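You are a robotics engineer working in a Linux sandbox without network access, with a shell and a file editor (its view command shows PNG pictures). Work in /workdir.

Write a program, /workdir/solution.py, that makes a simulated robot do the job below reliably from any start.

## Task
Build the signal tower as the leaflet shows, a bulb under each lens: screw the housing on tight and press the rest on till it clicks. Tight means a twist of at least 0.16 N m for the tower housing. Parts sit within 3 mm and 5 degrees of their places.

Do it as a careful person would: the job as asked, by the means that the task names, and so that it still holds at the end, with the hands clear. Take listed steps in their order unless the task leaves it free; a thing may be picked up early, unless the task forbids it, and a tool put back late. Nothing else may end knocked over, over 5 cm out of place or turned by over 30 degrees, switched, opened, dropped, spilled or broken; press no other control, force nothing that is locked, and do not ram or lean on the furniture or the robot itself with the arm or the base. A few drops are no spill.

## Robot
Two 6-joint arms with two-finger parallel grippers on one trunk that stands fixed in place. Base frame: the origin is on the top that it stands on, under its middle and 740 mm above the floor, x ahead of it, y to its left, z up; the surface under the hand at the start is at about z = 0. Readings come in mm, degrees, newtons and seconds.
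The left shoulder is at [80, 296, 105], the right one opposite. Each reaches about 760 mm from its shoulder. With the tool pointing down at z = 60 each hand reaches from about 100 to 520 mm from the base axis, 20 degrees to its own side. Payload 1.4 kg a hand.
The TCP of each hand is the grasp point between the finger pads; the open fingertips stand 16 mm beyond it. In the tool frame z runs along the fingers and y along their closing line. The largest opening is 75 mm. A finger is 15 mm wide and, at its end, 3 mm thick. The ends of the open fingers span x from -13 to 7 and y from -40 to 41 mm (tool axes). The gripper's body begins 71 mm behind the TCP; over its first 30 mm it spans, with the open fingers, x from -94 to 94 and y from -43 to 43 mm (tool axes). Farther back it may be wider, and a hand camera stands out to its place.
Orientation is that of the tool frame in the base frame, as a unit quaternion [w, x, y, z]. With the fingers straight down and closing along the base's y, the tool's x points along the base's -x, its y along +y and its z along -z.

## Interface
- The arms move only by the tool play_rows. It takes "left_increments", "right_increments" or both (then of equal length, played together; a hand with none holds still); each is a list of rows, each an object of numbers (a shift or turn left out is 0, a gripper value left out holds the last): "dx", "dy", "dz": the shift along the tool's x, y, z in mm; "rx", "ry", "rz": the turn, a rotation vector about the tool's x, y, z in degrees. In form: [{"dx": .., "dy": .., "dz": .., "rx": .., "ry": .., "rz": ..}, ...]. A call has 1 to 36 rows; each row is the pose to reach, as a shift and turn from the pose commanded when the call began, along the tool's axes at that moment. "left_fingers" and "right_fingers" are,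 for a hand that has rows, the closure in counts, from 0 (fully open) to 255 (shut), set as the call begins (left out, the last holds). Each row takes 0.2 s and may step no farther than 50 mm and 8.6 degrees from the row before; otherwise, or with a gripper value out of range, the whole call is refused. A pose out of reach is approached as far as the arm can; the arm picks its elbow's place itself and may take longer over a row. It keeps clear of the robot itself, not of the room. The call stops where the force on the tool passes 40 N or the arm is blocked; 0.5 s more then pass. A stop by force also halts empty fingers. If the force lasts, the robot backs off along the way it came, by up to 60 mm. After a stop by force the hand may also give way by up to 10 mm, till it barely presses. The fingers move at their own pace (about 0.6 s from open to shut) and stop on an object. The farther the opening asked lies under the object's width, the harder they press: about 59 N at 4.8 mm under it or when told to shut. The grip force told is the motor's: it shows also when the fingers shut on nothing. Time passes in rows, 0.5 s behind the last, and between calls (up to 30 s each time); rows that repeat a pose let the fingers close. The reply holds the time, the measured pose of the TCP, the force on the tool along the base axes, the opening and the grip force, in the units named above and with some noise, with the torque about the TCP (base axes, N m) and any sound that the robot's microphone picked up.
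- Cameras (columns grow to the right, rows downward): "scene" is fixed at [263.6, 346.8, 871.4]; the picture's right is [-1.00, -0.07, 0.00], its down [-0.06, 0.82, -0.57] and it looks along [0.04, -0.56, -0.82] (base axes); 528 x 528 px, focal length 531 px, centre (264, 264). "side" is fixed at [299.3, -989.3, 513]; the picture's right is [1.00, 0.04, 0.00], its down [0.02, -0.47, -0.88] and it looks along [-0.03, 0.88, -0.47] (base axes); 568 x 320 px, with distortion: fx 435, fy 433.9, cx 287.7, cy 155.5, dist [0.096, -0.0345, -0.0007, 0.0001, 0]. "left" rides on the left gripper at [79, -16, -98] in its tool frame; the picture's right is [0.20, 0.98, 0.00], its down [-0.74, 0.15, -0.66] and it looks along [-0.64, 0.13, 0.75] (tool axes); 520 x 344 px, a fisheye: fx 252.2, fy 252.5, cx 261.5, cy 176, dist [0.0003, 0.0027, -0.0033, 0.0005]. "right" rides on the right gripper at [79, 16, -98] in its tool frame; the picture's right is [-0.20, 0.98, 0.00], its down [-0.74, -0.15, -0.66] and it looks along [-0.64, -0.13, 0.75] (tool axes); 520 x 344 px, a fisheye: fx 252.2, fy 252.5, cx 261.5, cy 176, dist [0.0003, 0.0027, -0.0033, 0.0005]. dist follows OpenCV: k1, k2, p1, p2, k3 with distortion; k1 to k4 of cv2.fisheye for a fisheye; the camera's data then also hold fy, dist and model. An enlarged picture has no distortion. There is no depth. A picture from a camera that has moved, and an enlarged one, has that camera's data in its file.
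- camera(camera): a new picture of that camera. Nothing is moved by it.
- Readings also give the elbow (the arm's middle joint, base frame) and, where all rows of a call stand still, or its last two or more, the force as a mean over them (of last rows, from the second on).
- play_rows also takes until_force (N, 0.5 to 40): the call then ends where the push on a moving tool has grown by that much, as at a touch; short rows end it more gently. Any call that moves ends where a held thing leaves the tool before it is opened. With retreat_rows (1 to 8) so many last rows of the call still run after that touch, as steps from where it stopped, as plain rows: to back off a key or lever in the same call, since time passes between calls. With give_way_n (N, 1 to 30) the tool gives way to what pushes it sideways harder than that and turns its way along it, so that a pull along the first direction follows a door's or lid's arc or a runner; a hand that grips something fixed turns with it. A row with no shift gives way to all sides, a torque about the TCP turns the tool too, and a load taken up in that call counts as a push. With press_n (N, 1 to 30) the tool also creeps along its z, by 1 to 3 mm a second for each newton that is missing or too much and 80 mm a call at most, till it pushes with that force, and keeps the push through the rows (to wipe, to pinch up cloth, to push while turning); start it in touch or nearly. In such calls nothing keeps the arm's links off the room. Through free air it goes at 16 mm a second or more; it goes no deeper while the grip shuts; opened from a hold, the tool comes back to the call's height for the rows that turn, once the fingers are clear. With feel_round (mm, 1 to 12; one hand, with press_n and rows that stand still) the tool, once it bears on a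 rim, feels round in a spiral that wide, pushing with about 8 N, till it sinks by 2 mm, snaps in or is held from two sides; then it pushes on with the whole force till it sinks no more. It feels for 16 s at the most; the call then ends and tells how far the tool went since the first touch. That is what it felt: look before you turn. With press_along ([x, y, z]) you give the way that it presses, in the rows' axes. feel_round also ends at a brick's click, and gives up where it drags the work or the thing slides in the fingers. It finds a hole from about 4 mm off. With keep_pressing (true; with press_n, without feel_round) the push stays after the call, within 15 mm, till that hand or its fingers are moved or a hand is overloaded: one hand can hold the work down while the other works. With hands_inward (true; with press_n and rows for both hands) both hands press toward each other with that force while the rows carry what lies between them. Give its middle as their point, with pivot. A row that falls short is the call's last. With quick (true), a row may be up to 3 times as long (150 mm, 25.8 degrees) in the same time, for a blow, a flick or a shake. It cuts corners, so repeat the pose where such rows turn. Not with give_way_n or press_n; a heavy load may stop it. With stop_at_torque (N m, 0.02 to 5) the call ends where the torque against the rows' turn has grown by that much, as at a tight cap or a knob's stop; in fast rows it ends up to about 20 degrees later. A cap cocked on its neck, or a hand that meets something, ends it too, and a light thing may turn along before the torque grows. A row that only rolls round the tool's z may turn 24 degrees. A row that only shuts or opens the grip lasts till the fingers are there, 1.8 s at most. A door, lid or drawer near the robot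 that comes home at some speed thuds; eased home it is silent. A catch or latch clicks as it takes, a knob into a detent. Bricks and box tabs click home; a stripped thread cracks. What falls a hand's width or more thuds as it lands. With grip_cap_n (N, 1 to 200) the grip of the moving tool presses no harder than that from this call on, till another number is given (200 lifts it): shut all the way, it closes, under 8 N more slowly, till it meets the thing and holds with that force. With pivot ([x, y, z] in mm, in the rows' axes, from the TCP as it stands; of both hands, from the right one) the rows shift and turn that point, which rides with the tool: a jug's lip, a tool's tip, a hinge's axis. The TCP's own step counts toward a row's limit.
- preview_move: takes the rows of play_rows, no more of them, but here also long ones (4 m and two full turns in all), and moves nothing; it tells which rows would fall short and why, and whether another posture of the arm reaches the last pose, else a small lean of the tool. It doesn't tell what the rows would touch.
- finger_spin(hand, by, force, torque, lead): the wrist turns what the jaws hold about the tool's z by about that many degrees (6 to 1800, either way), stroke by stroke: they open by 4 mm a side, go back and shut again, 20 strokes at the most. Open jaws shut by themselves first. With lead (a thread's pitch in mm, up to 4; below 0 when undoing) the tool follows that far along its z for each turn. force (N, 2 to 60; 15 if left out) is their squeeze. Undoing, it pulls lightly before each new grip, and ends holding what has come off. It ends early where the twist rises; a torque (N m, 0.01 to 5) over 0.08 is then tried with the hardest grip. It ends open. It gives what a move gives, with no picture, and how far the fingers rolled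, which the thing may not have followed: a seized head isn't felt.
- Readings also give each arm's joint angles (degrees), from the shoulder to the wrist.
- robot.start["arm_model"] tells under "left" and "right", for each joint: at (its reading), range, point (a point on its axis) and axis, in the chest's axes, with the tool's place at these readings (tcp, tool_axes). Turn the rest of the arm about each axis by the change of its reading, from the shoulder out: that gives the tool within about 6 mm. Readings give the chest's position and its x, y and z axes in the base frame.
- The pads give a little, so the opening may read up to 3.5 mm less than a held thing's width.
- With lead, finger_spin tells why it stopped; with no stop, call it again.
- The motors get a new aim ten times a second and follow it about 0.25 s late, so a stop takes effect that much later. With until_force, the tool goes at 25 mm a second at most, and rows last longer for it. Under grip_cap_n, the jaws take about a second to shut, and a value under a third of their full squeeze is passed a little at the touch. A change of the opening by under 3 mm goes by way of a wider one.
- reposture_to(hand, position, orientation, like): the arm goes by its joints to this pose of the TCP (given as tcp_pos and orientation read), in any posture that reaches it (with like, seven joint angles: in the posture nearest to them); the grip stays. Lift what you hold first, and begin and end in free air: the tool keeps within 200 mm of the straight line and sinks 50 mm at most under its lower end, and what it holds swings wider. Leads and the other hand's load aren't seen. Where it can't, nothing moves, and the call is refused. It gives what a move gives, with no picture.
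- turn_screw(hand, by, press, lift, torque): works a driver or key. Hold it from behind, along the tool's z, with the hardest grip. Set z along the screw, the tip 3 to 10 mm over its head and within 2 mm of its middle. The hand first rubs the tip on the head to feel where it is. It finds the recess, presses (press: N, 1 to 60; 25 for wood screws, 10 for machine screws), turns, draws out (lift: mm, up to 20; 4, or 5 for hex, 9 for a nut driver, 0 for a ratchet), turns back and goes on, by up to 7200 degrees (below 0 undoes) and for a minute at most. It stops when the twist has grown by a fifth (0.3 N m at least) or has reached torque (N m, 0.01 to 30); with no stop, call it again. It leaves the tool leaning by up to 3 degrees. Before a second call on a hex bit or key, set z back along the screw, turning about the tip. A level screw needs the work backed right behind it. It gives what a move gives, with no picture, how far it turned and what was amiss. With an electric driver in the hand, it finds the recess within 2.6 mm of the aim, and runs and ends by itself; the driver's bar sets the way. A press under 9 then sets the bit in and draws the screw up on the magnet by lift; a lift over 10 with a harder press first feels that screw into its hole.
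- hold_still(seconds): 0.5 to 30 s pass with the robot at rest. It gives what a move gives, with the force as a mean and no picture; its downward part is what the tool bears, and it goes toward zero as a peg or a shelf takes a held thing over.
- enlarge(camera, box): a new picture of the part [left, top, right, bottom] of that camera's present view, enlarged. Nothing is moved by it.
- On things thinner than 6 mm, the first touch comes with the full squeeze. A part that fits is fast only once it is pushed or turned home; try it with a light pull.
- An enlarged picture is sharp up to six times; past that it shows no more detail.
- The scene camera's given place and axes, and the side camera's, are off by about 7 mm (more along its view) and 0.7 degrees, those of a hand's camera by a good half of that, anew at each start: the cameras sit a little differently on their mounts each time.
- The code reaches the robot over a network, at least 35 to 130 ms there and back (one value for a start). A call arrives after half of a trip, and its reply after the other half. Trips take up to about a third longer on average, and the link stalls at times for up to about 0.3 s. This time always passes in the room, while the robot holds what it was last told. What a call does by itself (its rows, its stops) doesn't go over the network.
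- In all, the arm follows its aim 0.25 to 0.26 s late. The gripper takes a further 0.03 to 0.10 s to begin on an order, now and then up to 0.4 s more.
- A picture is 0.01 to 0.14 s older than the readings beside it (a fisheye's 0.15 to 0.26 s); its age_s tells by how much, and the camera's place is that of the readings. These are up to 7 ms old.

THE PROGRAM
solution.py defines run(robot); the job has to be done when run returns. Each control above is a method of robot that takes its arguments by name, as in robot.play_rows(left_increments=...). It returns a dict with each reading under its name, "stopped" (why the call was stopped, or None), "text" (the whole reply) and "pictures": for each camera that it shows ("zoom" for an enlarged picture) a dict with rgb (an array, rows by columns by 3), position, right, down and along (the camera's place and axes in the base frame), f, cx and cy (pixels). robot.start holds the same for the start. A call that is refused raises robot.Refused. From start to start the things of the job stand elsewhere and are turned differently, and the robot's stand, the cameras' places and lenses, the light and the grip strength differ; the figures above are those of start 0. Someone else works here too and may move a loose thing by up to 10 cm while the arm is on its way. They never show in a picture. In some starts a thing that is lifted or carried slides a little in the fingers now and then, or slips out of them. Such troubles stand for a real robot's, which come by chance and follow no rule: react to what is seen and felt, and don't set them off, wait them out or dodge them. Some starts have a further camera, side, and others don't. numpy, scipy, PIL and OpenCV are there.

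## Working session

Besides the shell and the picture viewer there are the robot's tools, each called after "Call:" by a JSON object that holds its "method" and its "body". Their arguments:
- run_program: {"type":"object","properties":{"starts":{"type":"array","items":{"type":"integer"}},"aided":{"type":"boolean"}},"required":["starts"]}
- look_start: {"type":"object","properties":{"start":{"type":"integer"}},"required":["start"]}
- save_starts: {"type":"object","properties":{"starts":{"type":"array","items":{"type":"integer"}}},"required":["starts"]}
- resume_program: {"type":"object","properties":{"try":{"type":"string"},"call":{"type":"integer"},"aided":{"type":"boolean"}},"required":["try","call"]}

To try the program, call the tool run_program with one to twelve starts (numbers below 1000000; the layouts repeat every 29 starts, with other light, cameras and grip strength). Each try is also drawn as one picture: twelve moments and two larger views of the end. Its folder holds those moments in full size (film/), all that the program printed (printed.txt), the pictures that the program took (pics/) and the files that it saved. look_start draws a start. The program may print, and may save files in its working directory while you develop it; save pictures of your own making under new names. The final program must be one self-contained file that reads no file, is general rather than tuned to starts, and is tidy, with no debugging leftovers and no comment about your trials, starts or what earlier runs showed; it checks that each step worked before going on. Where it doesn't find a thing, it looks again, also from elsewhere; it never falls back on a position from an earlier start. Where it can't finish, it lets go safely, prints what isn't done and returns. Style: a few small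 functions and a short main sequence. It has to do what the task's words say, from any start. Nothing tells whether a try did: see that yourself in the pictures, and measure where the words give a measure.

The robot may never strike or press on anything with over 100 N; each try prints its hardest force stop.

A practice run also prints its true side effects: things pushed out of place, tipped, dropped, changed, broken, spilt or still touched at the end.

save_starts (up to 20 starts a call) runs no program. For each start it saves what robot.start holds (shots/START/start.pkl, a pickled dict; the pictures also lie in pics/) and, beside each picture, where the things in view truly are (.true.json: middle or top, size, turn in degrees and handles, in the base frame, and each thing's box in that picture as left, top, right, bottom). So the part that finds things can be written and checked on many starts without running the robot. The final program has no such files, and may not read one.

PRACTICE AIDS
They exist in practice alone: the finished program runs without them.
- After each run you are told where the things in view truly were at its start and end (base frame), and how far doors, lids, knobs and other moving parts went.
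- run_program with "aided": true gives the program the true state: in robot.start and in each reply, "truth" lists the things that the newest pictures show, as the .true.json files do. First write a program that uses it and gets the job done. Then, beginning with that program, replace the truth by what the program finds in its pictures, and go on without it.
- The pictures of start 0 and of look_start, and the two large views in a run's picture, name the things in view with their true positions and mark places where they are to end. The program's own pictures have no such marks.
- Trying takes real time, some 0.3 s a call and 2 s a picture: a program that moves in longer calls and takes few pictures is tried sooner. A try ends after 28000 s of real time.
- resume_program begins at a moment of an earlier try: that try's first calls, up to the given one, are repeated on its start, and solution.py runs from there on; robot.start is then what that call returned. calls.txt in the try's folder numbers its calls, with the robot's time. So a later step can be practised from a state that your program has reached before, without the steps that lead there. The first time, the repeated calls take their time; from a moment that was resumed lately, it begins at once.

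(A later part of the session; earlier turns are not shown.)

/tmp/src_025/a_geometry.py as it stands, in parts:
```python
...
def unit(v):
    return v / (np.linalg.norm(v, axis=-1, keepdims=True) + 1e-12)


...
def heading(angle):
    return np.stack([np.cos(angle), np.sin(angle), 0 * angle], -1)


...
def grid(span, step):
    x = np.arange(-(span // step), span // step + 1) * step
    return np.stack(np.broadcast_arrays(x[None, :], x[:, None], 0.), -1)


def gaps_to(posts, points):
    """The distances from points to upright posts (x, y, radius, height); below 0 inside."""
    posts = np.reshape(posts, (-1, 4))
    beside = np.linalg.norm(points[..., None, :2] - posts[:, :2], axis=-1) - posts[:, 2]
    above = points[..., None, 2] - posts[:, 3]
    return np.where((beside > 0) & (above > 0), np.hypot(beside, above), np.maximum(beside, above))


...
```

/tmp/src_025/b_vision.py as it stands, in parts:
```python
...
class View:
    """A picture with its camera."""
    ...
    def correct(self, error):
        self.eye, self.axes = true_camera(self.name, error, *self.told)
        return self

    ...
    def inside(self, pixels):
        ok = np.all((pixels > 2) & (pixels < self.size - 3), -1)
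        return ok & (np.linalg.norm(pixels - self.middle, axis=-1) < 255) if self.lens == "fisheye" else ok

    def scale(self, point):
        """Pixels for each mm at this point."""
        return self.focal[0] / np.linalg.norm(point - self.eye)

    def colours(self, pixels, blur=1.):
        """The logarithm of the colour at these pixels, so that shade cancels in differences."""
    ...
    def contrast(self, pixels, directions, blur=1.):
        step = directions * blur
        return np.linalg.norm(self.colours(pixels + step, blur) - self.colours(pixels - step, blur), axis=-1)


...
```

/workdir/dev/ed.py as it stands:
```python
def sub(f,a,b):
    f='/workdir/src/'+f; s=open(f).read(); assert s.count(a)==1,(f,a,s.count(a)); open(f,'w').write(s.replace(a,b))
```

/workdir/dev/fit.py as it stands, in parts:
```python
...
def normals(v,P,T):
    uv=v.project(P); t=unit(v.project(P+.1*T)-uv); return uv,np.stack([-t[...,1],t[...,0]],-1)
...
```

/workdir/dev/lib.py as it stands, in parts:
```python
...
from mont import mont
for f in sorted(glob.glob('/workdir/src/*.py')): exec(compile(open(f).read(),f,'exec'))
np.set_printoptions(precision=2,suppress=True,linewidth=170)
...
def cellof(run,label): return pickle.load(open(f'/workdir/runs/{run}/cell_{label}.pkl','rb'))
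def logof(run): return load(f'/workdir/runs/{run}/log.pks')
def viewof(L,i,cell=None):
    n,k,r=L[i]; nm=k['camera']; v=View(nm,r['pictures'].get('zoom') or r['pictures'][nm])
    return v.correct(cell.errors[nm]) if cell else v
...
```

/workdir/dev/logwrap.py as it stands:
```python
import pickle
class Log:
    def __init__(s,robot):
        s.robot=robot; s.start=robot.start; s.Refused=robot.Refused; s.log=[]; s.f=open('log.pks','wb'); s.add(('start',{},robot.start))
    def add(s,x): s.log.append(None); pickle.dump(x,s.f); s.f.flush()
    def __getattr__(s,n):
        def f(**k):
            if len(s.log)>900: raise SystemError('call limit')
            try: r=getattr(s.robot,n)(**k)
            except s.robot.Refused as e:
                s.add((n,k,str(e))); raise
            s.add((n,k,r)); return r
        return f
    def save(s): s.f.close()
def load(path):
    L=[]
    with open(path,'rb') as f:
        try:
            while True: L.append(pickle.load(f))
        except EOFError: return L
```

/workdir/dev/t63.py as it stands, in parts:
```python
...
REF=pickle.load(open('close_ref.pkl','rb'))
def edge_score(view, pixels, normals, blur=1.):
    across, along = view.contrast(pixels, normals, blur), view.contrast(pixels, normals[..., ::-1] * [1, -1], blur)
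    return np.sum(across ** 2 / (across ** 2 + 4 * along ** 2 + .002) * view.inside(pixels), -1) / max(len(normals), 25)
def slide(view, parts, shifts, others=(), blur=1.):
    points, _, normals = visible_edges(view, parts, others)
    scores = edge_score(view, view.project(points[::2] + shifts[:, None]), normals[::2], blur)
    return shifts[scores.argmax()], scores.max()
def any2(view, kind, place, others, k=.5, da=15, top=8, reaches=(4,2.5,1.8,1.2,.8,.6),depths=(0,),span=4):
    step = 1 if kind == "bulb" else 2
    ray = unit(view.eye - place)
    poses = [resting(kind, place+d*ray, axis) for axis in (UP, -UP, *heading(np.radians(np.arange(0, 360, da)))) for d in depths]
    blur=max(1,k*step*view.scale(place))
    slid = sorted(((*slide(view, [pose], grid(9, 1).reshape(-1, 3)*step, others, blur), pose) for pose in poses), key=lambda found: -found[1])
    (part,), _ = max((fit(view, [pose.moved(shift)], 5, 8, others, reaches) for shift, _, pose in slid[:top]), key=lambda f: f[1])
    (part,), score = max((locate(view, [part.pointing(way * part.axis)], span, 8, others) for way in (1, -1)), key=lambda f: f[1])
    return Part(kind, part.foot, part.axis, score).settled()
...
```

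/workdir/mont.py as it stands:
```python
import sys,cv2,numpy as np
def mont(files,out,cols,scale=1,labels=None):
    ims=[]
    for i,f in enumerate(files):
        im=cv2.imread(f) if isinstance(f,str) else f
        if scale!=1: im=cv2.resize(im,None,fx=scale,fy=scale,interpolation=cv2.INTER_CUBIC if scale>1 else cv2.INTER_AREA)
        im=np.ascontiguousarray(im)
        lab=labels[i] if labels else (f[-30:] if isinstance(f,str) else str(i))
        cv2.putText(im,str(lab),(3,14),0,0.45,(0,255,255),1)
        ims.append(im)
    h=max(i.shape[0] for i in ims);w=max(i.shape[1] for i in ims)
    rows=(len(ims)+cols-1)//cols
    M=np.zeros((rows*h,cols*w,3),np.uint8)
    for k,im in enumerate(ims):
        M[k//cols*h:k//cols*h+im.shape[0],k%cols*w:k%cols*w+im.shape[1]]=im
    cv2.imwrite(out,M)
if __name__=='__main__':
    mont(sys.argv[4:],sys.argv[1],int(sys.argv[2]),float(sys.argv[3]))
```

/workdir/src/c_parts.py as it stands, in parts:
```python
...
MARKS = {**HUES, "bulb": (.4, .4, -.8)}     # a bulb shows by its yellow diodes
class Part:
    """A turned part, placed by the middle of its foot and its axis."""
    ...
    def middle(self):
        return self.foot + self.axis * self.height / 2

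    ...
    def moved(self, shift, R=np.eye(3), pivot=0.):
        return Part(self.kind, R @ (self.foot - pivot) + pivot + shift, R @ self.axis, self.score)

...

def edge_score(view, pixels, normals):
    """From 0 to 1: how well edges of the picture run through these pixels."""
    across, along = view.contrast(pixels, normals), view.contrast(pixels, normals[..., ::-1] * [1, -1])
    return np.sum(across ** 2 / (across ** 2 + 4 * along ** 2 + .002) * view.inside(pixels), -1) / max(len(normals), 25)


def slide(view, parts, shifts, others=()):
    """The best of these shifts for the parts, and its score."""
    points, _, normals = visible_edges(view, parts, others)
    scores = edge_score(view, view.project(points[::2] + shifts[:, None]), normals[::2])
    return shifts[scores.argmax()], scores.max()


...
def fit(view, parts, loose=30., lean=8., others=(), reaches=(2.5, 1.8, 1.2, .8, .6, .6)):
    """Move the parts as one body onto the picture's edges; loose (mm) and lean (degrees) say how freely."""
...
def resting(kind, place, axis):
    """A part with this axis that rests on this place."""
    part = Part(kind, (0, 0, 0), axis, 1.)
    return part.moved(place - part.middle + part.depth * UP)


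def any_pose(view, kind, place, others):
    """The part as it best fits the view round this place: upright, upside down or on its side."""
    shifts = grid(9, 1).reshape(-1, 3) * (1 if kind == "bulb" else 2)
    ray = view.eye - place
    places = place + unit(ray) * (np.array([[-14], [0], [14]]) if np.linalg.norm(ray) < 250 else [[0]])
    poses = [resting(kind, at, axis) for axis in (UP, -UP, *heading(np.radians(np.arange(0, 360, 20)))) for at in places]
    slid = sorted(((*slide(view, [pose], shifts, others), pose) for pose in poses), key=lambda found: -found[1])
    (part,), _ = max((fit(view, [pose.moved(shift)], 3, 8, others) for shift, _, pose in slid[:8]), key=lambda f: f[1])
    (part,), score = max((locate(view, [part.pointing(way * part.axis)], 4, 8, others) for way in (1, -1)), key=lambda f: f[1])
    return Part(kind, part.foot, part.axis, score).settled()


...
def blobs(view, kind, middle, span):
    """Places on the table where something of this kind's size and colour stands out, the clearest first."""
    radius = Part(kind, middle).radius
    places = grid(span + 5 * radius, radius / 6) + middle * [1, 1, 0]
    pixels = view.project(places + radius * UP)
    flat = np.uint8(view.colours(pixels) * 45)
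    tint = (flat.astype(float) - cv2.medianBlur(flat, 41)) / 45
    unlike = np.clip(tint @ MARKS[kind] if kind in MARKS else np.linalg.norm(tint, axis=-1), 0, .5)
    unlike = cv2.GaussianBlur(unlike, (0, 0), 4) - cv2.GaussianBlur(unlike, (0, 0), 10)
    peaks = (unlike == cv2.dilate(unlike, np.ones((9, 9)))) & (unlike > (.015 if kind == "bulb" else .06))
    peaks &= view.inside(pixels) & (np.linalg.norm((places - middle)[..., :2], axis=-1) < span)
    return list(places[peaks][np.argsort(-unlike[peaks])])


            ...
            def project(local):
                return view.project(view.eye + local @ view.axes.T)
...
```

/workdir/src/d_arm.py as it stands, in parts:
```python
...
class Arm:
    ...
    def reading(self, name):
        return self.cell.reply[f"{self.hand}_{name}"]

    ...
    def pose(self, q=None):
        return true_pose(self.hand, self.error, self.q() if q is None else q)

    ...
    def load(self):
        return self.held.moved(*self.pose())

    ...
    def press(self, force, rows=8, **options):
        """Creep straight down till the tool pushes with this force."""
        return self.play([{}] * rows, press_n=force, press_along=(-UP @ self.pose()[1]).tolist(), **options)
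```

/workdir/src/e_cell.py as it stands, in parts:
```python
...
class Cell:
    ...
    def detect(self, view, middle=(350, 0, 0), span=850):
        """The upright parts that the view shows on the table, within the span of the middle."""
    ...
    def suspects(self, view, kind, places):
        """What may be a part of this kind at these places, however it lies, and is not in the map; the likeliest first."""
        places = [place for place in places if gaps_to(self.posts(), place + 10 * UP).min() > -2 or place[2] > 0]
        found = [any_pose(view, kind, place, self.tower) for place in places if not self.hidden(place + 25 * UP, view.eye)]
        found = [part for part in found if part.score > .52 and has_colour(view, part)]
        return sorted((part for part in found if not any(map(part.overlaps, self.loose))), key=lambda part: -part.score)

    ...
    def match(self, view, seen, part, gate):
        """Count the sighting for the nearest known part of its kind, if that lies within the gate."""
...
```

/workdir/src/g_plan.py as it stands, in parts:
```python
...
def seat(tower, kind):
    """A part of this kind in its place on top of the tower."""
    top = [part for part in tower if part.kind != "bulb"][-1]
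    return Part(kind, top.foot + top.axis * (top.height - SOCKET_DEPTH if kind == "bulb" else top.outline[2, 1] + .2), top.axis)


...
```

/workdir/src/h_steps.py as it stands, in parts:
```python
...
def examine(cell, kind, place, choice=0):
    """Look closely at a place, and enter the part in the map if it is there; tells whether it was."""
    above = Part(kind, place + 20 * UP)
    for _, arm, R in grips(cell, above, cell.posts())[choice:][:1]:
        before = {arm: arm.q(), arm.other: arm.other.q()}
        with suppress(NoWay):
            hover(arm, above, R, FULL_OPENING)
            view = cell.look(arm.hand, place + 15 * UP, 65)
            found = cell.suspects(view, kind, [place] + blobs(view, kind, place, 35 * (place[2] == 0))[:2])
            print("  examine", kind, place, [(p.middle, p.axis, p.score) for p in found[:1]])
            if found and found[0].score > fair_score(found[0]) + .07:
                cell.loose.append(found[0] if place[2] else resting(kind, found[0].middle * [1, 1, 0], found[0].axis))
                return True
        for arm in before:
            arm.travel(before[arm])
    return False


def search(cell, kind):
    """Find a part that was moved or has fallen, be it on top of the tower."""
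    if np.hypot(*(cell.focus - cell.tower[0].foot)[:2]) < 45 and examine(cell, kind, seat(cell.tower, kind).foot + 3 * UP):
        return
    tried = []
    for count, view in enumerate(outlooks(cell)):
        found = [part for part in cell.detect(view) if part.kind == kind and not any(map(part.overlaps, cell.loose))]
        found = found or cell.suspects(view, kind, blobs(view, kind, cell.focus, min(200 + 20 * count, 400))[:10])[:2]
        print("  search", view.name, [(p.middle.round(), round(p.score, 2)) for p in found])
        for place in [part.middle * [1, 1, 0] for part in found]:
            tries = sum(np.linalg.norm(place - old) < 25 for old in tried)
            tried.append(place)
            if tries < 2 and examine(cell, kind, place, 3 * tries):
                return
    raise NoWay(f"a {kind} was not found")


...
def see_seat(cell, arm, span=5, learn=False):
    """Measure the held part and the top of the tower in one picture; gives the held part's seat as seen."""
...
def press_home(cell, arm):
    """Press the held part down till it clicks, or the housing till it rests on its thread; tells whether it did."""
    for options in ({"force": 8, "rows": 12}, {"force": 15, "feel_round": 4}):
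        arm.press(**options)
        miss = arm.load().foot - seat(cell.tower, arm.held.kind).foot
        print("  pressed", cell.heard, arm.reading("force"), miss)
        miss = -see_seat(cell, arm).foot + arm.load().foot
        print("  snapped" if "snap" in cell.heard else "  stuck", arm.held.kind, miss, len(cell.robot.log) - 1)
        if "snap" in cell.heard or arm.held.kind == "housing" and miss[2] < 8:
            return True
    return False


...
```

```bash
cd /workdir/dev; cat > t65.py <<'E'
from lib import *
import os
if not os.path.exists('bulbs_far.pkl'):
    S=[]
    for o in pickle.load(open('far.pkl','rb'))+pickle.load(open('close.pkl','rb')):
        if o['t']['name']=='led bulb': S.append((o['run'],o['i'],o['cam'],o['pic'],o['err'],np.array(o['t']['centre'],float),o['loose']+o['tower']))
    for d in pickle.load(open('drops.pkl','rb')):
        if d['kind']!='bulb': continue
        cell=cellof(d['run'],d['label'])
        for k,n,cam,pic in d['pics'][-6:]: S.append((d['run'],k,cam,pic,cell.errors[cam],np.array(d['t']['centre'],float),[(p.kind,p.foot,p.axis) for p in cell.loose+cell.tower]))
    pickle.dump(S,open('bulbs_far.pkl','wb'))
S=pickle.load(open('bulbs_far.pkl','rb'))
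def blobs2(view, kind, middle, span, lo=0, hi=.5, th=.015):
    radius = Part(kind, middle).radius
    places = grid(span + 5 * radius, radius / 6) + middle * [1, 1, 0]
    pixels = view.project(places + radius * UP)
    tint = view.colours(pixels,.5)
    tint = tint - np.median(tint[view.inside(pixels)],0)
    unlike = np.clip(tint @ MARKS[kind], lo, hi)
    unlike = cv2.GaussianBlur(unlike, (0, 0), 4) - cv2.GaussianBlur(unlike, (0, 0), 10)
    peaks = (unlike == cv2.dilate(unlike, np.ones((9, 9)))) & (unlike > th)
    peaks &= view.inside(pixels) & (np.linalg.norm((places - middle)[..., :2], axis=-1) < span)
    return list(places[peaks][np.argsort(-unlike[peaks])])
for name,f in (('old',blobs),('glob',blobs2),('lo.1',lambda *a:blobs2(*a,lo=.1,th=.005)),('lo.1 hi1',lambda *a:blobs2(*a,lo=.1,hi=1,th=.005))):
    out=[]
    for run,i,cam,pic,err,c,parts in S:
        v=View(cam,pic).correct(err)
        if not v.inside(v.project(c)) or v.scale(c)<.4: continue
        posts=[(*Part(*p).middle[:2],Part(*p).radius,Part(*p).middle[2]+Part(*p).depth) for p in parts]
        B=[b for b in f(v,'bulb',c*[1,1,0]+[20,-30,0],200) if gaps_to(posts,b+10*UP).min()>-2]
        e=np.linalg.norm((B-c)[:,:2],axis=1) if len(B) else np.array([999]); j=e.argmin()
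        out.append((j if e[j]<16 else 99,len(B)))
    out=np.array(out); print(name,'first',(out[:,0]==0).sum(),'top3',(out[:,0]<3).sum(),'top10',(out[:,0]<10).sum(),'of',len(out),'mean n',out[:,1].mean().round(1)); print('  ',' '.join(str(x) if x<99 else '-' for x in out[:,0]))
E
python3 t65.py 2>&1 | cut -c1-260
```

```text
old first 10 top3 30 top10 58 of 90 mean n 7.9
   1 1 1 4 2 2 1 - - - 6 5 3 15 3 4 15 - - 10 - 4 - 3 2 - - - 0 0 0 0 0 1 0 0 0 0 5 6 6 2 3 8 11 4 - - - - - 1 - 5 - 0 - - - - - - 3 2 4 2 - 1 3 4 9 4 - 2 5 5 4 - 2 4 2 5 - 2 3 3 1 1 - 2
glob first 19 top3 45 top10 69 of 90 mean n 5.2
   1 0 1 2 0 0 2 2 3 - 2 3 2 9 8 6 9 1 0 3 6 1 - 3 4 0 - 2 0 0 0 0 0 1 0 0 0 0 1 4 1 2 2 7 7 2 - - - - - 0 - 6 - 0 - - - - - - 2 2 1 2 - 2 1 2 3 4 - 1 4 3 3 - 3 4 2 4 - 2 3 0 3 0 - 0
lo.1 first 20 top3 44 top10 65 of 90 mean n 3.8
   0 0 1 - - 0 1 - 4 - 2 3 2 9 2 4 9 2 5 4 5 1 - 4 2 0 - 3 0 0 0 0 0 1 0 0 0 0 1 4 1 2 2 6 8 2 - - - - - 0 - 8 - 0 - - - - - - 2 2 1 2 - 0 0 0 - 3 - 2 1 2 3 - 3 3 2 6 - 1 3 2 3 0 - 0
lo.1 hi1 first 25 top3 47 top10 63 of 90 mean n 3.8
   0 0 1 - - 0 0 - 4 - 2 2 2 9 0 6 10 2 5 4 5 1 - 4 2 0 - 3 0 0 0 0 0 0 0 0 0 0 1 2 2 2 1 6 5 1 - - - - - - - 8 - 0 - - - - - - 2 2 1 1 - 0 0 0 - 2 - 0 1 2 3 - 0 3 2 6 - 0 3 2 3 0 - 0
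```

```bash
cd /workdir/dev; cat > e1.py <<'E'
from ed import sub
sub('c_parts.py','''def edge_score(view, pixels, normals):
    """From 0 to 1: how well edges of the picture run through these pixels."""
    across, along = view.contrast(pixels, normals), view.contrast(pixels, normals[..., ::-1] * [1, -1])
''','''def edge_score(view, pixels, normals, blur=1.):
    """From 0 to 1: how well edges of the picture run through these pixels."""
    across, along = view.contrast(pixels, normals, blur), view.contrast(pixels, normals[..., ::-1] * [1, -1], blur)
''')
sub('c_parts.py','''def slide(view, parts, shifts, others=()):''','''def slide(view, parts, shifts, others=(), blur=1.):''')
sub('c_parts.py','''view.project(points[::2] + shifts[:, None]), normals[::2])''','''view.project(points[::2] + shifts[:, None]), normals[::2], blur)''')
sub('c_parts.py','''    shifts = grid(9, 1).reshape(-1, 3) * (1 if kind == "bulb" else 2)
    ray = view.eye - place
    places = place + unit(ray) * (np.array([[-14], [0], [14]]) if np.linalg.norm(ray) < 250 else [[0]])
    poses = [resting(kind, at, axis) for axis in (UP, -UP, *heading(np.radians(np.arange(0, 360, 20)))) for at in places]
    slid = sorted(((*slide(view, [pose], shifts, others), pose) for pose in poses), key=lambda found: -found[1])
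    (part,), _ = max((fit(view, [pose.moved(shift)], 3, 8, others) for shift, _, pose in slid[:8]), key=lambda f: f[1])
''','''    step = 1 if kind == "bulb" else 2
    shifts, blur = grid(10, 1).reshape(-1, 3) * step, max(step * view.scale(place) / 2, 1)
    poses = [resting(kind, place, axis) for axis in (UP, -UP, *heading(np.radians(np.arange(0, 360, 15))))]
    slid = sorted(((*slide(view, [pose], shifts, others, blur), pose) for pose in poses), key=lambda found: -found[1])
    fits = [fit(view, [pose.moved(shift)], 5, 8, others, (4, 2.5, 1.8, 1.2, .8, .6)) for shift, _, pose in slid[:8]]
    (part,), _ = max(fits, key=lambda found: found[1])
''')
sub('c_parts.py','''    flat = np.uint8(view.colours(pixels) * 45)
    tint = (flat.astype(float) - cv2.medianBlur(flat, 41)) / 45
    unlike = np.clip(tint @ MARKS[kind] if kind in MARKS else np.linalg.norm(tint, axis=-1), 0, .5)
    unlike = cv2.GaussianBlur(unlike, (0, 0), 4) - cv2.GaussianBlur(unlike, (0, 0), 10)
    peaks = (unlike == cv2.dilate(unlike, np.ones((9, 9)))) & (unlike > (.015 if kind == "bulb" else .06))
    peaks &= view.inside(pixels) & (np.linalg.norm((places - middle)[..., :2], axis=-1) < span)
''','''    flat, shown = view.colours(pixels), view.inside(pixels)
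    if kind in MARKS and shown.any():
        unlike = (flat - np.median(flat[shown], 0)) @ MARKS[kind]
    else:
        unlike = np.linalg.norm(flat - cv2.medianBlur(np.uint8(flat * 45), 41) / 45, axis=-1)
    unlike = np.clip(unlike, 0, .6)
    unlike = cv2.GaussianBlur(unlike, (0, 0), 4) - cv2.GaussianBlur(unlike, (0, 0), 10)
    peaks = (unlike == cv2.dilate(unlike, np.ones((9, 9)))) & (unlike > (.015 if kind == "bulb" else .06))
    peaks &= shown & (np.linalg.norm((places - middle)[..., :2], axis=-1) < span)
''')
sub('h_steps.py','''blobs(view, kind, place, 35 * (place[2] == 0))[:2])''','''blobs(view, kind, place, 45 * (place[2] == 0))[:3])''')
sub('h_steps.py','''        found = [part for part in cell.detect(view) if part.kind == kind and not any(map(part.overlaps, cell.loose))]
''','''        found = [part for part in cell.detect(view) if part.kind == kind and part.score > .6]
        found = [part for part in found if not any(map(part.overlaps, cell.loose))]
''')
sub('h_steps.py','''            tries = sum(np.linalg.norm(place - old) < 25 for old in tried)
            tried.append(place)
            if tries < 2 and examine(cell, kind, place, 3 * tries):
                return
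''','''            tries = sum(np.linalg.norm(place - old) < 15 for old in tried)
            tried.append(place)
            if tries < 3 and examine(cell, kind, place, 3 * tries):
                return
''')
E
python3 e1.py; cat > t66.py <<'E'
from lib import *
for run,lab,kind,items in (('031_start24','01t','bulb',[(80,[464.08,340.53,0]),(88,[457.42,346.63,0]),(83,[472.57,446.8,0]),(96,[362.93,170.31,0]),(99,[324.25,182.27,0])]),):
    L=logof(run); cell=cellof(run,lab)
    cell.loose.remove(min((p for p in cell.loose if p.kind=='bulb'),key=lambda p:np.linalg.norm(p.foot-[480,337,0])))
    for i,place in items:
        place=np.array(place); cell.reply=L[i-1][2]; v=viewof(L,i,cell)
        B=blobs(v,kind,place,45)[:3]
        print(i,[b.round() for b in B],[(p.middle.round(),round(p.score,2)) for p in cell.suspects(v,kind,[place]+B)])
E
python3 t66.py
```

```text
80 [array([484., 346.,   0.]), array([430., 322.,   0.])] [(array([480., 341.,   5.]), np.float32(0.58)), (array([480., 340.,   5.]), np.float32(0.55))]
88 [array([487., 345.,   0.]), array([434., 326.,   0.])] [(array([480., 340.,   5.]), np.float32(0.62)), (array([480., 340.,   5.]), np.float32(0.62))]
83 [array([442., 478.,   0.])] []
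96 [array([363., 161.,   0.])] []
99 [] []
```

```bash
cd /workdir; cat runs/0{27,30,31}_*/out.txt | grep -E "^  (snapped|stuck)" | tr -d '[]' | awk '{k=$1" "$2; n[k]++; z=$5; h=sqrt($3*$3+$4*$4); if(!(k in lo)||z<lo[k])lo[k]=z; if(!(k in hi)||z>hi[k])hi[k]=z; s[k]+=z; if(h>hh[k])hh[k]=h} END{for(k in n)print k,n[k],"z",lo[k],s[k]/n[k],hi[k],"maxxy",hh[k]}' | sort; cat runs/0{27,30,31}_*/out.txt | grep -E "^trouble" | sed 's/[0-9]\+/N/g' | cut -c1-130| sort | uniq -c | sort -rn; grep -h "^  pressed" runs/030_start52/out.txt | head -3
```

```text
snapped blue 28 z -2.95 -1.87714 -0.44 maxxy 3.14871
snapped bulb 110 z -1.73 -0.545455 0.55 maxxy 3.99506
snapped buzzer 25 z -2.11 -0.662 0.62 maxxy 3.06537
snapped cap 24 z -1.52 -0.6575 0.03 maxxy 1.11221
snapped green 28 z -1.66 -0.0710714 1.56 maxxy 1.17546
snapped orange 27 z -1.59 -0.437037 0.39 maxxy 0.875728
snapped red 25 z -8.48 -0.5048 1.72 maxxy 1.59154
stuck bulb 6 z 4.13 5.37167 6.89 maxxy 3.7761
stuck cap 21 z -0.86 -0.0961905 0.81 maxxy 1.44803
stuck housing 30 z 2.53 3.20967 3.66 maxxy 2.69987
      5 trouble: the bulb is not where it was
      3 trouble: the blue is not where it was
      3 trouble: no hand can bring the bulb to the tower
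      2 trouble: the right arm was stopped: stopped in row N (right hand): the held thing left the tool; the commanded pose is now the mea
      2 trouble: the left arm was stopped: stopped in row N (left hand): the held thing left the tool; the commanded pose is now the measu
      2 trouble: no hand can bring the cap to the tower
      2 trouble: no hand can bring the blue to the tower
      2 trouble: a red was not found
      2 trouble: a bulb was not found
      1 trouble: the top of the tower does not show
      1 trouble: the right hand does not get to its place
      1 trouble: the right arm fell short
      1 trouble: the left hand does not get to its place
      1 trouble: the left arm was stopped: stopped in row N (left hand): the force on the tool passed its limit at N N (the readings are f
      1 trouble: the left arm has no clear way
      1 trouble: the housing is not where it was
      1 trouble: the cap is not where it was
      1 trouble: a blue was not found
  pressed  [-1.0, 1.2, 9.5] [ 1.7  -2.12  2.99]
  pressed heard: snap [-1.6, 0.1, 9.1] [ 1.44 -0.05 -0.84]
  pressed heard: snap [-2.2, 2.6, 8.4] [ 1.15 -1.42 -0.94]
```

```bash
cd /workdir/dev; cat > e2.py <<'E'
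from ed import sub
import glob,re
sub('h_steps.py','''        arm.press(**options)
        miss = arm.load().foot - seat(cell.tower, arm.held.kind).foot
        print("  pressed", cell.heard, arm.reading("force"), miss)
        miss = -see_seat(cell, arm).foot + arm.load().foot
        print("  snapped" if "snap" in cell.heard else "  stuck", arm.held.kind, miss, len(cell.robot.log) - 1)
        if "snap" in cell.heard or arm.held.kind == "housing" and miss[2] < 8:
            return True
''','''        arm.press(**options)
        print("  pressed", cell.heard, arm.reading("force"), arm.load().foot - seat(cell.tower, arm.held.kind).foot)
        if "snap" in cell.heard:
            return True
        if arm.held.kind == "housing" and (see_seat(cell, arm).foot - arm.load().foot)[2] > -8:
            return True
''')
for f in glob.glob('/workdir/src/*.py'):
    L=open(f).read().split('\n')
    for i,l in enumerate(L):
        if re.match(r'\s*print\("(leaflet|wall|  |ferry|take|tighten)',l) and '# DEV' not in l: L[i]=l+'  # DEV'
    open(f,'w').write('\n'.join(L))
E
python3 e2.py; cat > build.py <<'E'
import glob,re,sys
s=''.join(open(f).read() for f in sorted(glob.glob('/workdir/src/*.py')))
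s='\n'.join(l for l in s.split('\n') if not l.endswith('# DEV'))
s=re.sub(r'\n+(# -{20})',r'\n\n\n\1',s); s=re.sub(r'\n{4,}','\n\n\n',s)
open(sys.argv[1] if len(sys.argv)>1 else '/workdir/solution.py','w').write(s)
print(len(s.split('\n')),'lines; longest',max(map(len,s.split('\n'))))
E
python3 build.py; cd ..; grep -n "print(" solution.py; python3 -c "import solution"; python3 -m pyflakes solution.py 2>&1 | head; grep -l crack runs/0{27,30,31}*/calls.txt runs/0{27,30,31}*/printed.txt | head -3; head -5 runs/030_start52/calls.txt | cut -c1-200
```

```text
1509 lines; longest 128
1487:            print(f"trouble: {trouble}")
1501:        print("The tower is built.")
1503:        print(f"Not done: {', '.join(ORDER[max(len(cell.tower) - 1, 0):])} ({trouble}).")
python3.13: No module named pyflakes
1 3.8 s play_rows
2 6.4 s play_rows
3 6.5 s camera
4 6.7 s camera
5 6.8 s camera
```

Call:
{"method": "run_program", "body": {"starts": [100,101,102,103,104,105,106,107,108,109,110,111]}}

```text
start 100: the program ran to its end; ended at 884 s after 382 calls; force stops 0; side effects: none; picture: runs/032_start100/film.png
truly, at the start (base frame, mm): tower housing middle [138.0, 185.0, 21.0], turned 3.0 degrees; led bulb middle [332.0, 448.0, 13.0], turned 146.0 degrees; lens middle [270.0, 168.0, 21.0], turned -33.0 degrees; led bulb middle [363.0, 290.0, 13.0], turned 76.0 degrees; lens middle [581.0, 375.0, 21.0], turned 44.0 degrees; led bulb middle [260.0, 423.0, 13.0], turned -24.0 degrees; lens middle [188.0, -104.0, 21.0], turned -152.0 degrees; led bulb middle [164.0, 42.0, 13.0], turned 88.0 degrees; lens middle [673.0, 334.0, 21.0], turned 103.0 degrees; buzzer middle [499.0, 196.0, 16.0], turned 85.0 degrees; tower cap middle [584.0, 613.0, 10.0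], turned -93.0 degrees; leaflet middle [516.0, -37.0, 133.0], turned -135.0 degrees
truly, at the end (base frame, mm): tower housing middle [354.0, 212.0, 29.0], turned -64.0 degrees; led bulb middle [354.0, 212.0, 124.0], turned 116.0 degrees; lens middle [354.0, 212.0, 63.0], turned -43.0 degrees; led bulb middle [354.0, 212.0, 56.0], turned 36.0 degrees; lens middle [354.0, 212.0, 97.0], turned 23.0 degrees; led bulb middle [354.0, 212.0, 90.0], turned -64.0 degrees; lens middle [354.0, 212.0, 131.0], turned -92.0 degrees; led bulb middle [354.0, 212.0, 158.0], turned 139.0 degrees; lens middle [354.0, 212.0, 166.0], turned 83.0 degrees; buzzer middle [354.0, 212.0, 195.0], turned 105.0 degrees; tower cap middle [354.0, 212.0, 213.0], turned -143.0 degrees; leaflet middle [516.0, -37.0, 133.0], turned -135.0 degrees
trouble: the bulb is not where it was
The tower is built.

start 101: the program ran to its end; ended at 622 s after 263 calls; force stops 0; side effects: none; picture: runs/032_start101/film.png
truly, at the start (base frame, mm): tower housing middle [249.0, 247.0, 21.0], turned -4.0 degrees; led bulb middle [610.0, 313.0, 13.0], turned -157.0 degrees; lens middle [207.0, 48.0, 21.0], turned 125.0 degrees; led bulb middle [445.0, 291.0, 13.0], turned 76.0 degrees; lens middle [503.0, 223.0, 21.0], turned -176.0 degrees; led bulb middle [370.0, 498.0, 13.0], turned -165.0 degrees; lens middle [296.0, 162.0, 21.0], turned 82.0 degrees; led bulb middle [608.0, 258.0, 13.0], turned -22.0 degrees; lens middle [694.0, 341.0, 21.0], turned 160.0 degrees; buzzer middle [264.0, 366.0, 16.0], turned 177.0 degrees; tower cap middle [639.0, 413.0, 10.0], turned -175.0 degrees; leaflet middle [590.0, 37.0, 133.0], turned -138.0 degrees
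truly, at the end (base frame, mm): tower housing middle [354.0, 212.0, 29.0], turned -4.0 degrees; led bulb middle [354.0, 212.0, 124.0], turned -166.0 degrees; lens middle [354.0, 212.0, 63.0], turned -176.0 degrees; led bulb middle [354.0, 212.0, 56.0], turned 96.0 degrees; lens middle [354.0, 212.0, 97.0], turned -156.0 degrees; led bulb middle [354.0, 212.0, 158.0], turned 155.0 degrees; lens middle [354.0, 212.0, 131.0], turned 42.0 degrees; led bulb middle [354.0, 212.0, 90.0], turned -43.0 degrees; lens middle [354.0, 212.0, 166.0], turned 150.0 degrees; buzzer middle [354.0, 212.0, 195.0], turned 107.0 degrees; tower cap middle [354.0, 212.0, 213.0], turned 155.0 degrees
The tower is built.

start 102: the program ran to its end; ended at 622 s after 262 calls; force stops 0; side effects: none; picture: runs/032_start102/film.png
truly, at the start (base frame, mm): tower housing middle [360.0, -255.0, 21.0], turned 175.0 degrees; led bulb middle [398.0, 48.0, 13.0], turned 113.0 degrees; lens middle [238.0, -240.0, 21.0], turned 42.0 degrees; led bulb middle [336.0, 195.0, 13.0], turned -102.0 degrees; lens middle [257.0, 256.0, 21.0], turned 33.0 degrees; led bulb middle [392.0, 7.0, 13.0], turned 20.0 degrees; lens middle [205.0, -325.0, 21.0], turned -162.0 degrees; led bulb middle [146.0, -151.0, 13.0], turned -15.0 degrees; lens middle [191.0, 166.0, 21.0], turned 17.0 degrees; buzzer middle [363.0, -416.0, 16.0], turned 114.0 degrees; tower cap middle [413.0, 207.0, 10.0], turned -27.0 degrees; leaflet middle [561.0, -157.0, 133.0], turned -90.0 degrees
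truly, at the end (base frame, mm): tower housing middle [300.0, -100.0, 29.0], turned -149.0 degrees; lens middle [300.0, -100.0, 63.0], turned 52.0 degrees; led bulb middle [300.0, -100.0, 158.0], turned -122.0 degrees; lens middle [300.0, -100.0, 97.0], turned 33.0 degrees; led bulb middle [300.0, -100.0, 56.0], turned 1.0 degrees; lens middle [300.0, -100.0, 131.0], turned -61.0 degrees; lens middle [300.0, -100.0, 166.0], turned -43.0 degrees; buzzer middle [300.0, -100.0, 195.0], turned 174.0 degrees; tower cap middle [300.0, -100.0, 213.0], turned -77.0 degrees
The tower is built.

start 103: the program ran to its end; ended at 633 s after 269 calls; force stops 0; side effects: none; picture: runs/032_start103/film.png
truly, at the start (base frame, mm): tower housing middle [104.0, 40.0, 21.0], turned 123.0 degrees; led bulb middle [509.0, 196.0, 13.0], turned -27.0 degrees; lens middle [203.0, 160.0, 21.0], turned 136.0 degrees; led bulb middle [432.0, 130.0, 13.0], turned -79.0 degrees; lens middle [441.0, 221.0, 21.0], turned -14.0 degrees; led bulb middle [583.0, 354.0, 13.0], turned -136.0 degrees; lens middle [313.0, 103.0, 21.0], turned 42.0 degrees; led bulb middle [630.0, 273.0, 13.0], turned -168.0 degrees; lens middle [506.0, 299.0, 21.0], turned 97.0 degrees; buzzer middle [156.0, 263.0, 16.0], turned -43.0 degrees; tower cap middle [474.0, 535.0, 10.0], turned 138.0 degrees; leaflet middle [535.0, 4.0, 133.0], turned -131.0 degrees
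truly, at the end (base frame, mm): tower housing middle [354.0, 212.0, 29.0], turned -176.0 degrees; led bulb middle [354.0, 212.0, 90.0], turned 28.0 degrees; lens middle [354.0, 212.0, 63.0], turned 126.0 degrees; led bulb middle [354.0, 212.0, 56.0], turned -69.0 degrees; lens middle [354.0, 212.0, 97.0], turned -4.0 degrees; led bulb middle [354.0, 212.0, 124.0], turned -156.0 degrees; lens middle [354.0, 212.0, 131.0], turned 72.0 degrees; led bulb middle [354.0, 212.0, 158.0], turned -147.0 degrees; lens middle [354.0, 212.0, 166.0], turned 80.0 degrees; buzzer middle [354.0, 212.0, 195.0], turned -103.0 degrees; tower cap middle [354.0, 212.0, 213.0], turned 89.0 degrees; leaflet middle [535.0, 4.0, 133.0], turned -131.0 degrees
trouble: the bulb is not where it was
The tower is built.

start 104: the program ran to its end; ended at 653 s after 279 calls; force stops 0; side effects: none; picture: runs/032_start104/film.png
truly, at the start (base frame, mm): tower housing middle [199.0, 93.0, 21.0], turned -121.0 degrees; led bulb middle [554.0, 228.0, 13.0], turned -19.0 degrees; lens middle [326.0, 300.0, 21.0], turned -139.0 degrees; led bulb middle [228.0, 193.0, 13.0], turned 163.0 degrees; lens middle [245.0, 419.0, 21.0], turned -158.0 degrees; led bulb middle [601.0, 477.0, 13.0], turned -163.0 degrees; lens middle [186.0, -14.0, 21.0], turned -50.0 degrees; led bulb middle [413.0, 579.0, 13.0], turned -24.0 degrees; lens middle [495.0, 199.0, 21.0], turned -16.0 degrees; buzzer middle [407.0, 95.0, 16.0], turned -158.0 degrees; tower cap middle [618.0, 399.0, 10.0], turned -103.0 degrees; leaflet middle [594.0, 30.0, 133.0], turned -133.0 degrees
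truly, at the end (base frame, mm): tower housing middle [354.0, 212.0, 29.0], turned -75.0 degrees; led bulb middle [354.0, 212.0, 90.0], turned -40.0 degrees; lens middle [354.0, 212.0, 63.0], turned -129.0 degrees; led bulb middle [354.0, 212.0, 56.0], turned 143.0 degrees; lens middle [354.0, 212.0, 97.0], turned 132.0 degrees; led bulb middle [354.0, 212.0, 124.0], turned 177.0 degrees; lens middle [354.0, 212.0, 131.0], turned 10.0 degrees; led bulb middle [354.0, 212.0, 158.0], turned -74.0 degrees; lens middle [354.0, 212.0, 166.0], turned -46.0 degrees; buzzer middle [354.0, 212.0, 195.0], turned -148.0 degrees; tower cap middle [354.0, 212.0, 213.0], turned -92.0 degrees
trouble: the left arm was stopped: stopped in row 16 (left hand): the held thing left the tool; the commanded pose is now the measured one
trouble: the cap did not go home
The tower is built.

start 105: the program ran to its end; ended at 578 s after 244 calls; force stops 0; side effects: none; picture: runs/032_start105/film.png
truly, at the start (base frame, mm): tower housing middle [272.0, 104.0, 21.0], turned -33.0 degrees; led bulb middle [255.0, 222.0, 13.0], turned -149.0 degrees; lens middle [180.0, 9.0, 21.0], turned -148.0 degrees; led bulb middle [436.0, 264.0, 13.0], turned -145.0 degrees; lens middle [608.0, 401.0, 21.0], turned 82.0 degrees; led bulb middle [446.0, 209.0, 13.0], turned -104.0 degrees; lens middle [308.0, 329.0, 21.0], turned -116.0 degrees; led bulb middle [197.0, 302.0, 13.0], turned -29.0 degrees; lens middle [588.0, 529.0, 21.0], turned -125.0 degrees; buzzer middle [417.0, 126.0, 16.0], turned 83.0 degrees; tower cap middle [344.0, 469.0, 10.0], turned -86.0 degrees; leaflet middle [569.0, 44.0, 133.0], turned -136.0 degrees
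truly, at the end (base frame, mm): tower housing middle [354.0, 212.0, 29.0], turned 1.0 degrees; led bulb middle [354.0, 212.0, 124.0], turned -169.0 degrees; lens middle [354.0, 212.0, 63.0], turned -98.0 degrees; led bulb middle [354.0, 212.0, 90.0], turned -155.0 degrees; lens middle [354.0, 212.0, 97.0], turned 52.0 degrees; led bulb middle [354.0, 212.0, 56.0], turned -93.0 degrees; lens middle [354.0, 212.0, 131.0], turned -146.0 degrees; led bulb middle [354.0, 212.0, 158.0], turned -99.0 degrees; lens middle [354.0, 212.0, 166.0], turned -166.0 degrees; buzzer middle [354.0, 212.0, 195.0], turned 73.0 degrees; tower cap middle [354.0, 212.0, 213.0], turned -136.0 degrees; leaflet middle [569.0, 44.0, 133.0], turned -136.0 degrees
The tower is built.

start 106: the program ran to its end; ended at 584 s after 249 calls; force stops 0; side effects: none; picture: runs/032_start106/film.png
truly, at the start (base frame, mm): tower housing middle [189.0, 136.0, 21.0], turned -79.0 degrees; led bulb middle [642.0, 411.0, 13.0], turned 132.0 degrees; lens middle [234.0, -2.0, 21.0], turned -89.0 degrees; led bulb middle [307.0, 288.0, 13.0], turned -179.0 degrees; lens middle [452.0, 222.0, 21.0], turned 138.0 degrees; led bulb middle [368.0, 459.0, 13.0], turned -150.0 degrees; lens middle [123.0, -102.0, 21.0], turned 45.0 degrees; led bulb middle [365.0, 398.0, 13.0], turned -146.0 degrees; lens middle [489.0, 293.0, 21.0], turned -65.0 degrees; buzzer middle [357.0, 105.0, 16.0], turned -78.0 degrees; tower cap middle [235.0, 350.0, 10.0], turned 27.0 degrees; leaflet middle [503.0, -41.0, 133.0], turned -142.0 degrees
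truly, at the end (base frame, mm): tower housing middle [354.0, 212.0, 29.0], turned -69.0 degrees; led bulb middle [354.0, 212.0, 158.0], turned 103.0 degrees; lens middle [354.0, 212.0, 63.0], turned -49.0 degrees; led bulb middle [354.0, 212.0, 56.0], turned 161.0 degrees; lens middle [354.0, 212.0, 97.0], turned 88.0 degrees; led bulb middle [354.0, 212.0, 124.0], turned 160.0 degrees; lens middle [354.0, 212.0, 131.0], turned 105.0 degrees; led bulb middle [354.0, 212.0, 90.0], turned 174.0 degrees; lens middle [354.0, 212.0, 166.0], turned -74.0 degrees; buzzer middle [354.0, 212.0, 195.0], turned -57.0 degrees; tower cap middle [354.0, 212.0, 213.0], turned -44.0 degrees; leaflet middle [503.0, -41.0, 133.0], turned -142.0 degrees
trouble: the housing is not where it was
The tower is built.

start 107: the program ran to its end; ended at 685 s after 280 calls; force stops 0; side effects: none; picture: runs/032_start107/film.png
truly, at the start (base frame, mm): tower housing middle [231.0, -387.0, 21.0], turned 162.0 degrees; led bulb middle [198.0, -145.0, 13.0], turned 132.0 degrees; lens middle [188.0, -211.0, 21.0], turned -25.0 degrees; led bulb middle [314.0, 94.0, 13.0], turned 64.0 degrees; lens middle [311.0, 244.0, 21.0], turned -111.0 degrees; led bulb middle [349.0, -180.0, 13.0], turned 144.0 degrees; lens middle [269.0, -196.0, 21.0], turned -173.0 degrees; led bulb middle [396.0, -237.0, 13.0], turned -32.0 degrees; lens middle [137.0, -131.0, 21.0], turned 76.0 degrees; buzzer middle [410.0, -453.0, 16.0], turned -120.0 degrees; tower cap middle [344.0, -27.0, 10.0], turned 157.0 degrees; leaflet middle [591.0, -22.0, 133.0], turned -94.0 degrees
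truly, at the end (base frame, mm): tower housing middle [300.0, -100.0, 29.0], turned -95.0 degrees; led bulb middle [300.0, -100.0, 90.0], turned 152.0 degrees; lens middle [300.0, -100.0, 63.0], turned -35.0 degrees; led bulb middle [300.0, -100.0, 158.0], turned 55.0 degrees; lens middle [300.0, -100.0, 97.0], turned -161.0 degrees; led bulb middle [300.0, -100.0, 56.0], turned 164.0 degrees; lens middle [300.0, -100.0, 131.0], turned 166.0 degrees; led bulb middle [300.0, -100.0, 124.0], turned -2.0 degrees; lens middle [300.0, -100.0, 166.0], turned 97.0 degrees; buzzer middle [300.0, -100.0, 195.0], turned -52.0 degrees; tower cap middle [300.0, -100.0, 213.0], turned -163.0 degrees
trouble: the right arm was stopped: stopped in row 10 (right hand): the held thing left the tool; the commanded pose is now the measured one
The tower is built.

start 108: the program ran to its end; ended at 737 s after 292 calls; force stops 0; side effects: none; picture: runs/032_start108/film.png
truly, at the start (base frame, mm): tower housing middle [149.0, 225.0, 21.0], turned -137.0 degrees; led bulb middle [398.0, 106.0, 13.0], turned -149.0 degrees; lens middle [118.0, 96.0, 21.0], turned 38.0 degrees; led bulb middle [218.0, 166.0, 13.0], turned -14.0 degrees; lens middle [361.0, 463.0, 21.0], turned 119.0 degrees; led bulb middle [241.0, 339.0, 13.0], turned 118.0 degrees; lens middle [289.0, 217.0, 21.0], turned -112.0 degrees; led bulb middle [299.0, 26.0, 13.0], turned 128.0 degrees; lens middle [638.0, 432.0, 21.0], turned 170.0 degrees; buzzer middle [127.0, -57.0, 16.0], turned -178.0 degrees; tower cap middle [516.0, 312.0, 10.0], turned -123.0 degrees; leaflet middle [526.0, -43.0, 133.0], turned -134.0 degrees
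truly, at the end (base frame, mm): tower housing middle [283.0, 141.0, 29.0], turned 155.0 degrees; led bulb middle [283.0, 141.0, 124.0], turned -139.0 degrees; lens middle [283.0, 141.0, 63.0], turned 28.0 degrees; led bulb middle [283.0, 141.0, 56.0], turned -44.0 degrees; lens middle [283.0, 141.0, 97.0], turned 50.0 degrees; led bulb middle [283.0, 141.0, 158.0], turned 28.0 degrees; lens middle [283.0, 141.0, 131.0], turned -62.0 degrees; led bulb middle [283.0, 141.0, 90.0], turned 148.0 degrees; lens middle [283.0, 141.0, 166.0], turned 98.0 degrees; buzzer middle [283.0, 141.0, 195.0], turned -138.0 degrees; tower cap middle [283.0, 141.0, 213.0], turned -163.0 degrees; leaflet middle [526.0, -43.0, 133.0], turned -134.0 degrees
trouble: the left arm was stopped: stopped in row 10 (left hand): the held thing left the tool; the commanded pose is now the measured one
The tower is built.

start 109: the program ran to its end; ended at 2239 s after 802 calls; force stops 0; side effects: none; picture: runs/032_start109/film.png
truly, at the start (base frame, mm): tower housing middle [349.0, 83.0, 21.0], turned -127.0 degrees; led bulb middle [403.0, 405.0, 13.0], turned 169.0 degrees; lens middle [177.0, -64.0, 21.0], turned 27.0 degrees; led bulb middle [510.0, 299.0, 13.0], turned -127.0 degrees; lens middle [657.0, 390.0, 21.0], turned -7.0 degrees; led bulb middle [511.0, 212.0, 13.0], turned -124.0 degrees; lens middle [250.0, 184.0, 21.0], turned 79.0 degrees; led bulb middle [514.0, 360.0, 13.0], turned -170.0 degrees; lens middle [441.0, 121.0, 21.0], turned -131.0 degrees; buzzer middle [234.0, 346.0, 16.0], turned 24.0 degrees; tower cap middle [425.0, 494.0, 10.0], turned 133.0 degrees; leaflet middle [605.0, 58.0, 133.0], turned -135.0 degrees
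truly, at the end (base frame, mm): tower housing middle [354.0, 212.0, 29.0], turned -93.0 degrees; led bulb middle [403.0, 405.0, 13.0], turned 169.0 degrees; lens middle [354.0, 212.0, 63.0], turned 77.0 degrees; led bulb middle [354.0, 212.0, 90.0], turned -158.0 degrees; lens middle [657.0, 390.0, 21.0], turned -7.0 degrees; led bulb middle [354.0, 212.0, 56.0], turned -143.0 degrees; lens middle [250.0, 184.0, 21.0], turned 79.0 degrees; led bulb middle [514.0, 360.0, 13.0], turned -170.0 degrees; lens middle [441.0, 121.0, 21.0], turned -131.0 degrees; buzzer middle [234.0, 346.0, 16.0], turned 24.0 degrees; tower cap middle [425.0, 494.0, 10.0], turned 133.0 degrees
trouble: the left arm was stopped: stopped in row 7 (left hand): the held thing left the tool; the commanded pose is now the measured one
trouble: the green is not where it was
trouble: a green was not found
trouble: a green was not found
Not done: green, bulb, orange, bulb, red, buzzer, cap (it failed again and again).

start 110: the program ran to its end; ended at 658 s after 274 calls; force stops 0; side effects: none; picture: runs/032_start110/film.png
truly, at the start (base frame, mm): tower housing middle [306.0, 73.0, 21.0], turned 30.0 degrees; led bulb middle [361.0, 292.0, 13.0], turned -139.0 degrees; lens middle [421.0, 166.0, 21.0], turned 0.0 degrees; led bulb middle [564.0, 301.0, 13.0], turned -156.0 degrees; lens middle [501.0, 239.0, 21.0], turned 64.0 degrees; led bulb middle [712.0, 419.0, 13.0], turned 80.0 degrees; lens middle [123.0, 72.0, 21.0], turned 127.0 degrees; led bulb middle [656.0, 372.0, 13.0], turned -171.0 degrees; lens middle [490.0, 558.0, 21.0], turned -64.0 degrees; buzzer middle [202.0, 212.0, 16.0], turned 178.0 degrees; tower cap middle [344.0, 408.0,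 10.0], turned -51.0 degrees; leaflet middle [573.0, 31.0, 133.0], turned -146.0 degrees
truly, at the end (base frame, mm): tower housing middle [354.0, 212.0, 29.0], turned 45.0 degrees; led bulb middle [354.0, 212.0, 56.0], turned -178.0 degrees; lens middle [354.0, 212.0, 63.0], turned 1.0 degrees; led bulb middle [354.0, 212.0, 90.0], turned -176.0 degrees; lens middle [354.0, 212.0, 97.0], turned 84.0 degrees; led bulb middle [354.0, 212.0, 158.0], turned 70.0 degrees; lens middle [354.0, 212.0, 131.0], turned 148.0 degrees; led bulb middle [354.0, 212.0, 125.0], turned 168.0 degrees; lens middle [354.0, 212.0, 166.0], turned -114.0 degrees; buzzer middle [354.0, 212.0, 195.0], turned 138.0 degrees; tower cap middle [354.0, 212.0, 213.0], turned -91.0 degrees; leaflet middle [573.0, 31.0, 133.0], turned -146.0 degrees
The tower is built.

start 111: the program ran to its end; ended at 583 s after 251 calls; force stops 0; side effects: none; picture: runs/032_start111/film.png
truly, at the start (base frame, mm): tower housing middle [267.0, 34.0, 21.0], turned -102.0 degrees; led bulb middle [596.0, 403.0, 13.0], turned -9.0 degrees; lens middle [345.0, 130.0, 21.0], turned 35.0 degrees; led bulb middle [480.0, 533.0, 13.0], turned 50.0 degrees; lens middle [296.0, 468.0, 21.0], turned -65.0 degrees; led bulb middle [520.0, 344.0, 13.0], turned 56.0 degrees; lens middle [134.0, 5.0, 21.0], turned 10.0 degrees; led bulb middle [472.0, 318.0, 13.0], turned 60.0 degrees; lens middle [423.0, 471.0, 21.0], turned -30.0 degrees; buzzer middle [359.0, 315.0, 16.0], turned 53.0 degrees; tower cap middle [541.0, 274.0, 10.0], turned 154.0 degrees; leaflet middle [528.0, 15.0, 133.0], turned -128.0 degrees
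truly, at the end (base frame, mm): tower housing middle [354.0, 212.0, 29.0], turned -101.0 degrees; led bulb middle [354.0, 212.0, 124.0], turned -39.0 degrees; lens middle [354.0, 212.0, 63.0], turned 76.0 degrees; led bulb middle [354.0, 212.0, 158.0], turned -1.0 degrees; lens middle [354.0, 212.0, 97.0], turned -125.0 degrees; led bulb middle [354.0, 212.0, 90.0], turned 46.0 degrees; lens middle [354.0, 212.0, 131.0], turned 70.0 degrees; led bulb middle [354.0, 212.0, 56.0], turned 60.0 degrees; lens middle [354.0, 212.0, 166.0], turned -60.0 degrees; buzzer middle [354.0, 212.0, 195.0], turned 33.0 degrees; tower cap middle [354.0, 212.0, 213.0], turned 133.0 degrees; leaflet middle [528.0, 15.0, 133.0], turned -128.0 degrees
The tower is built.
```

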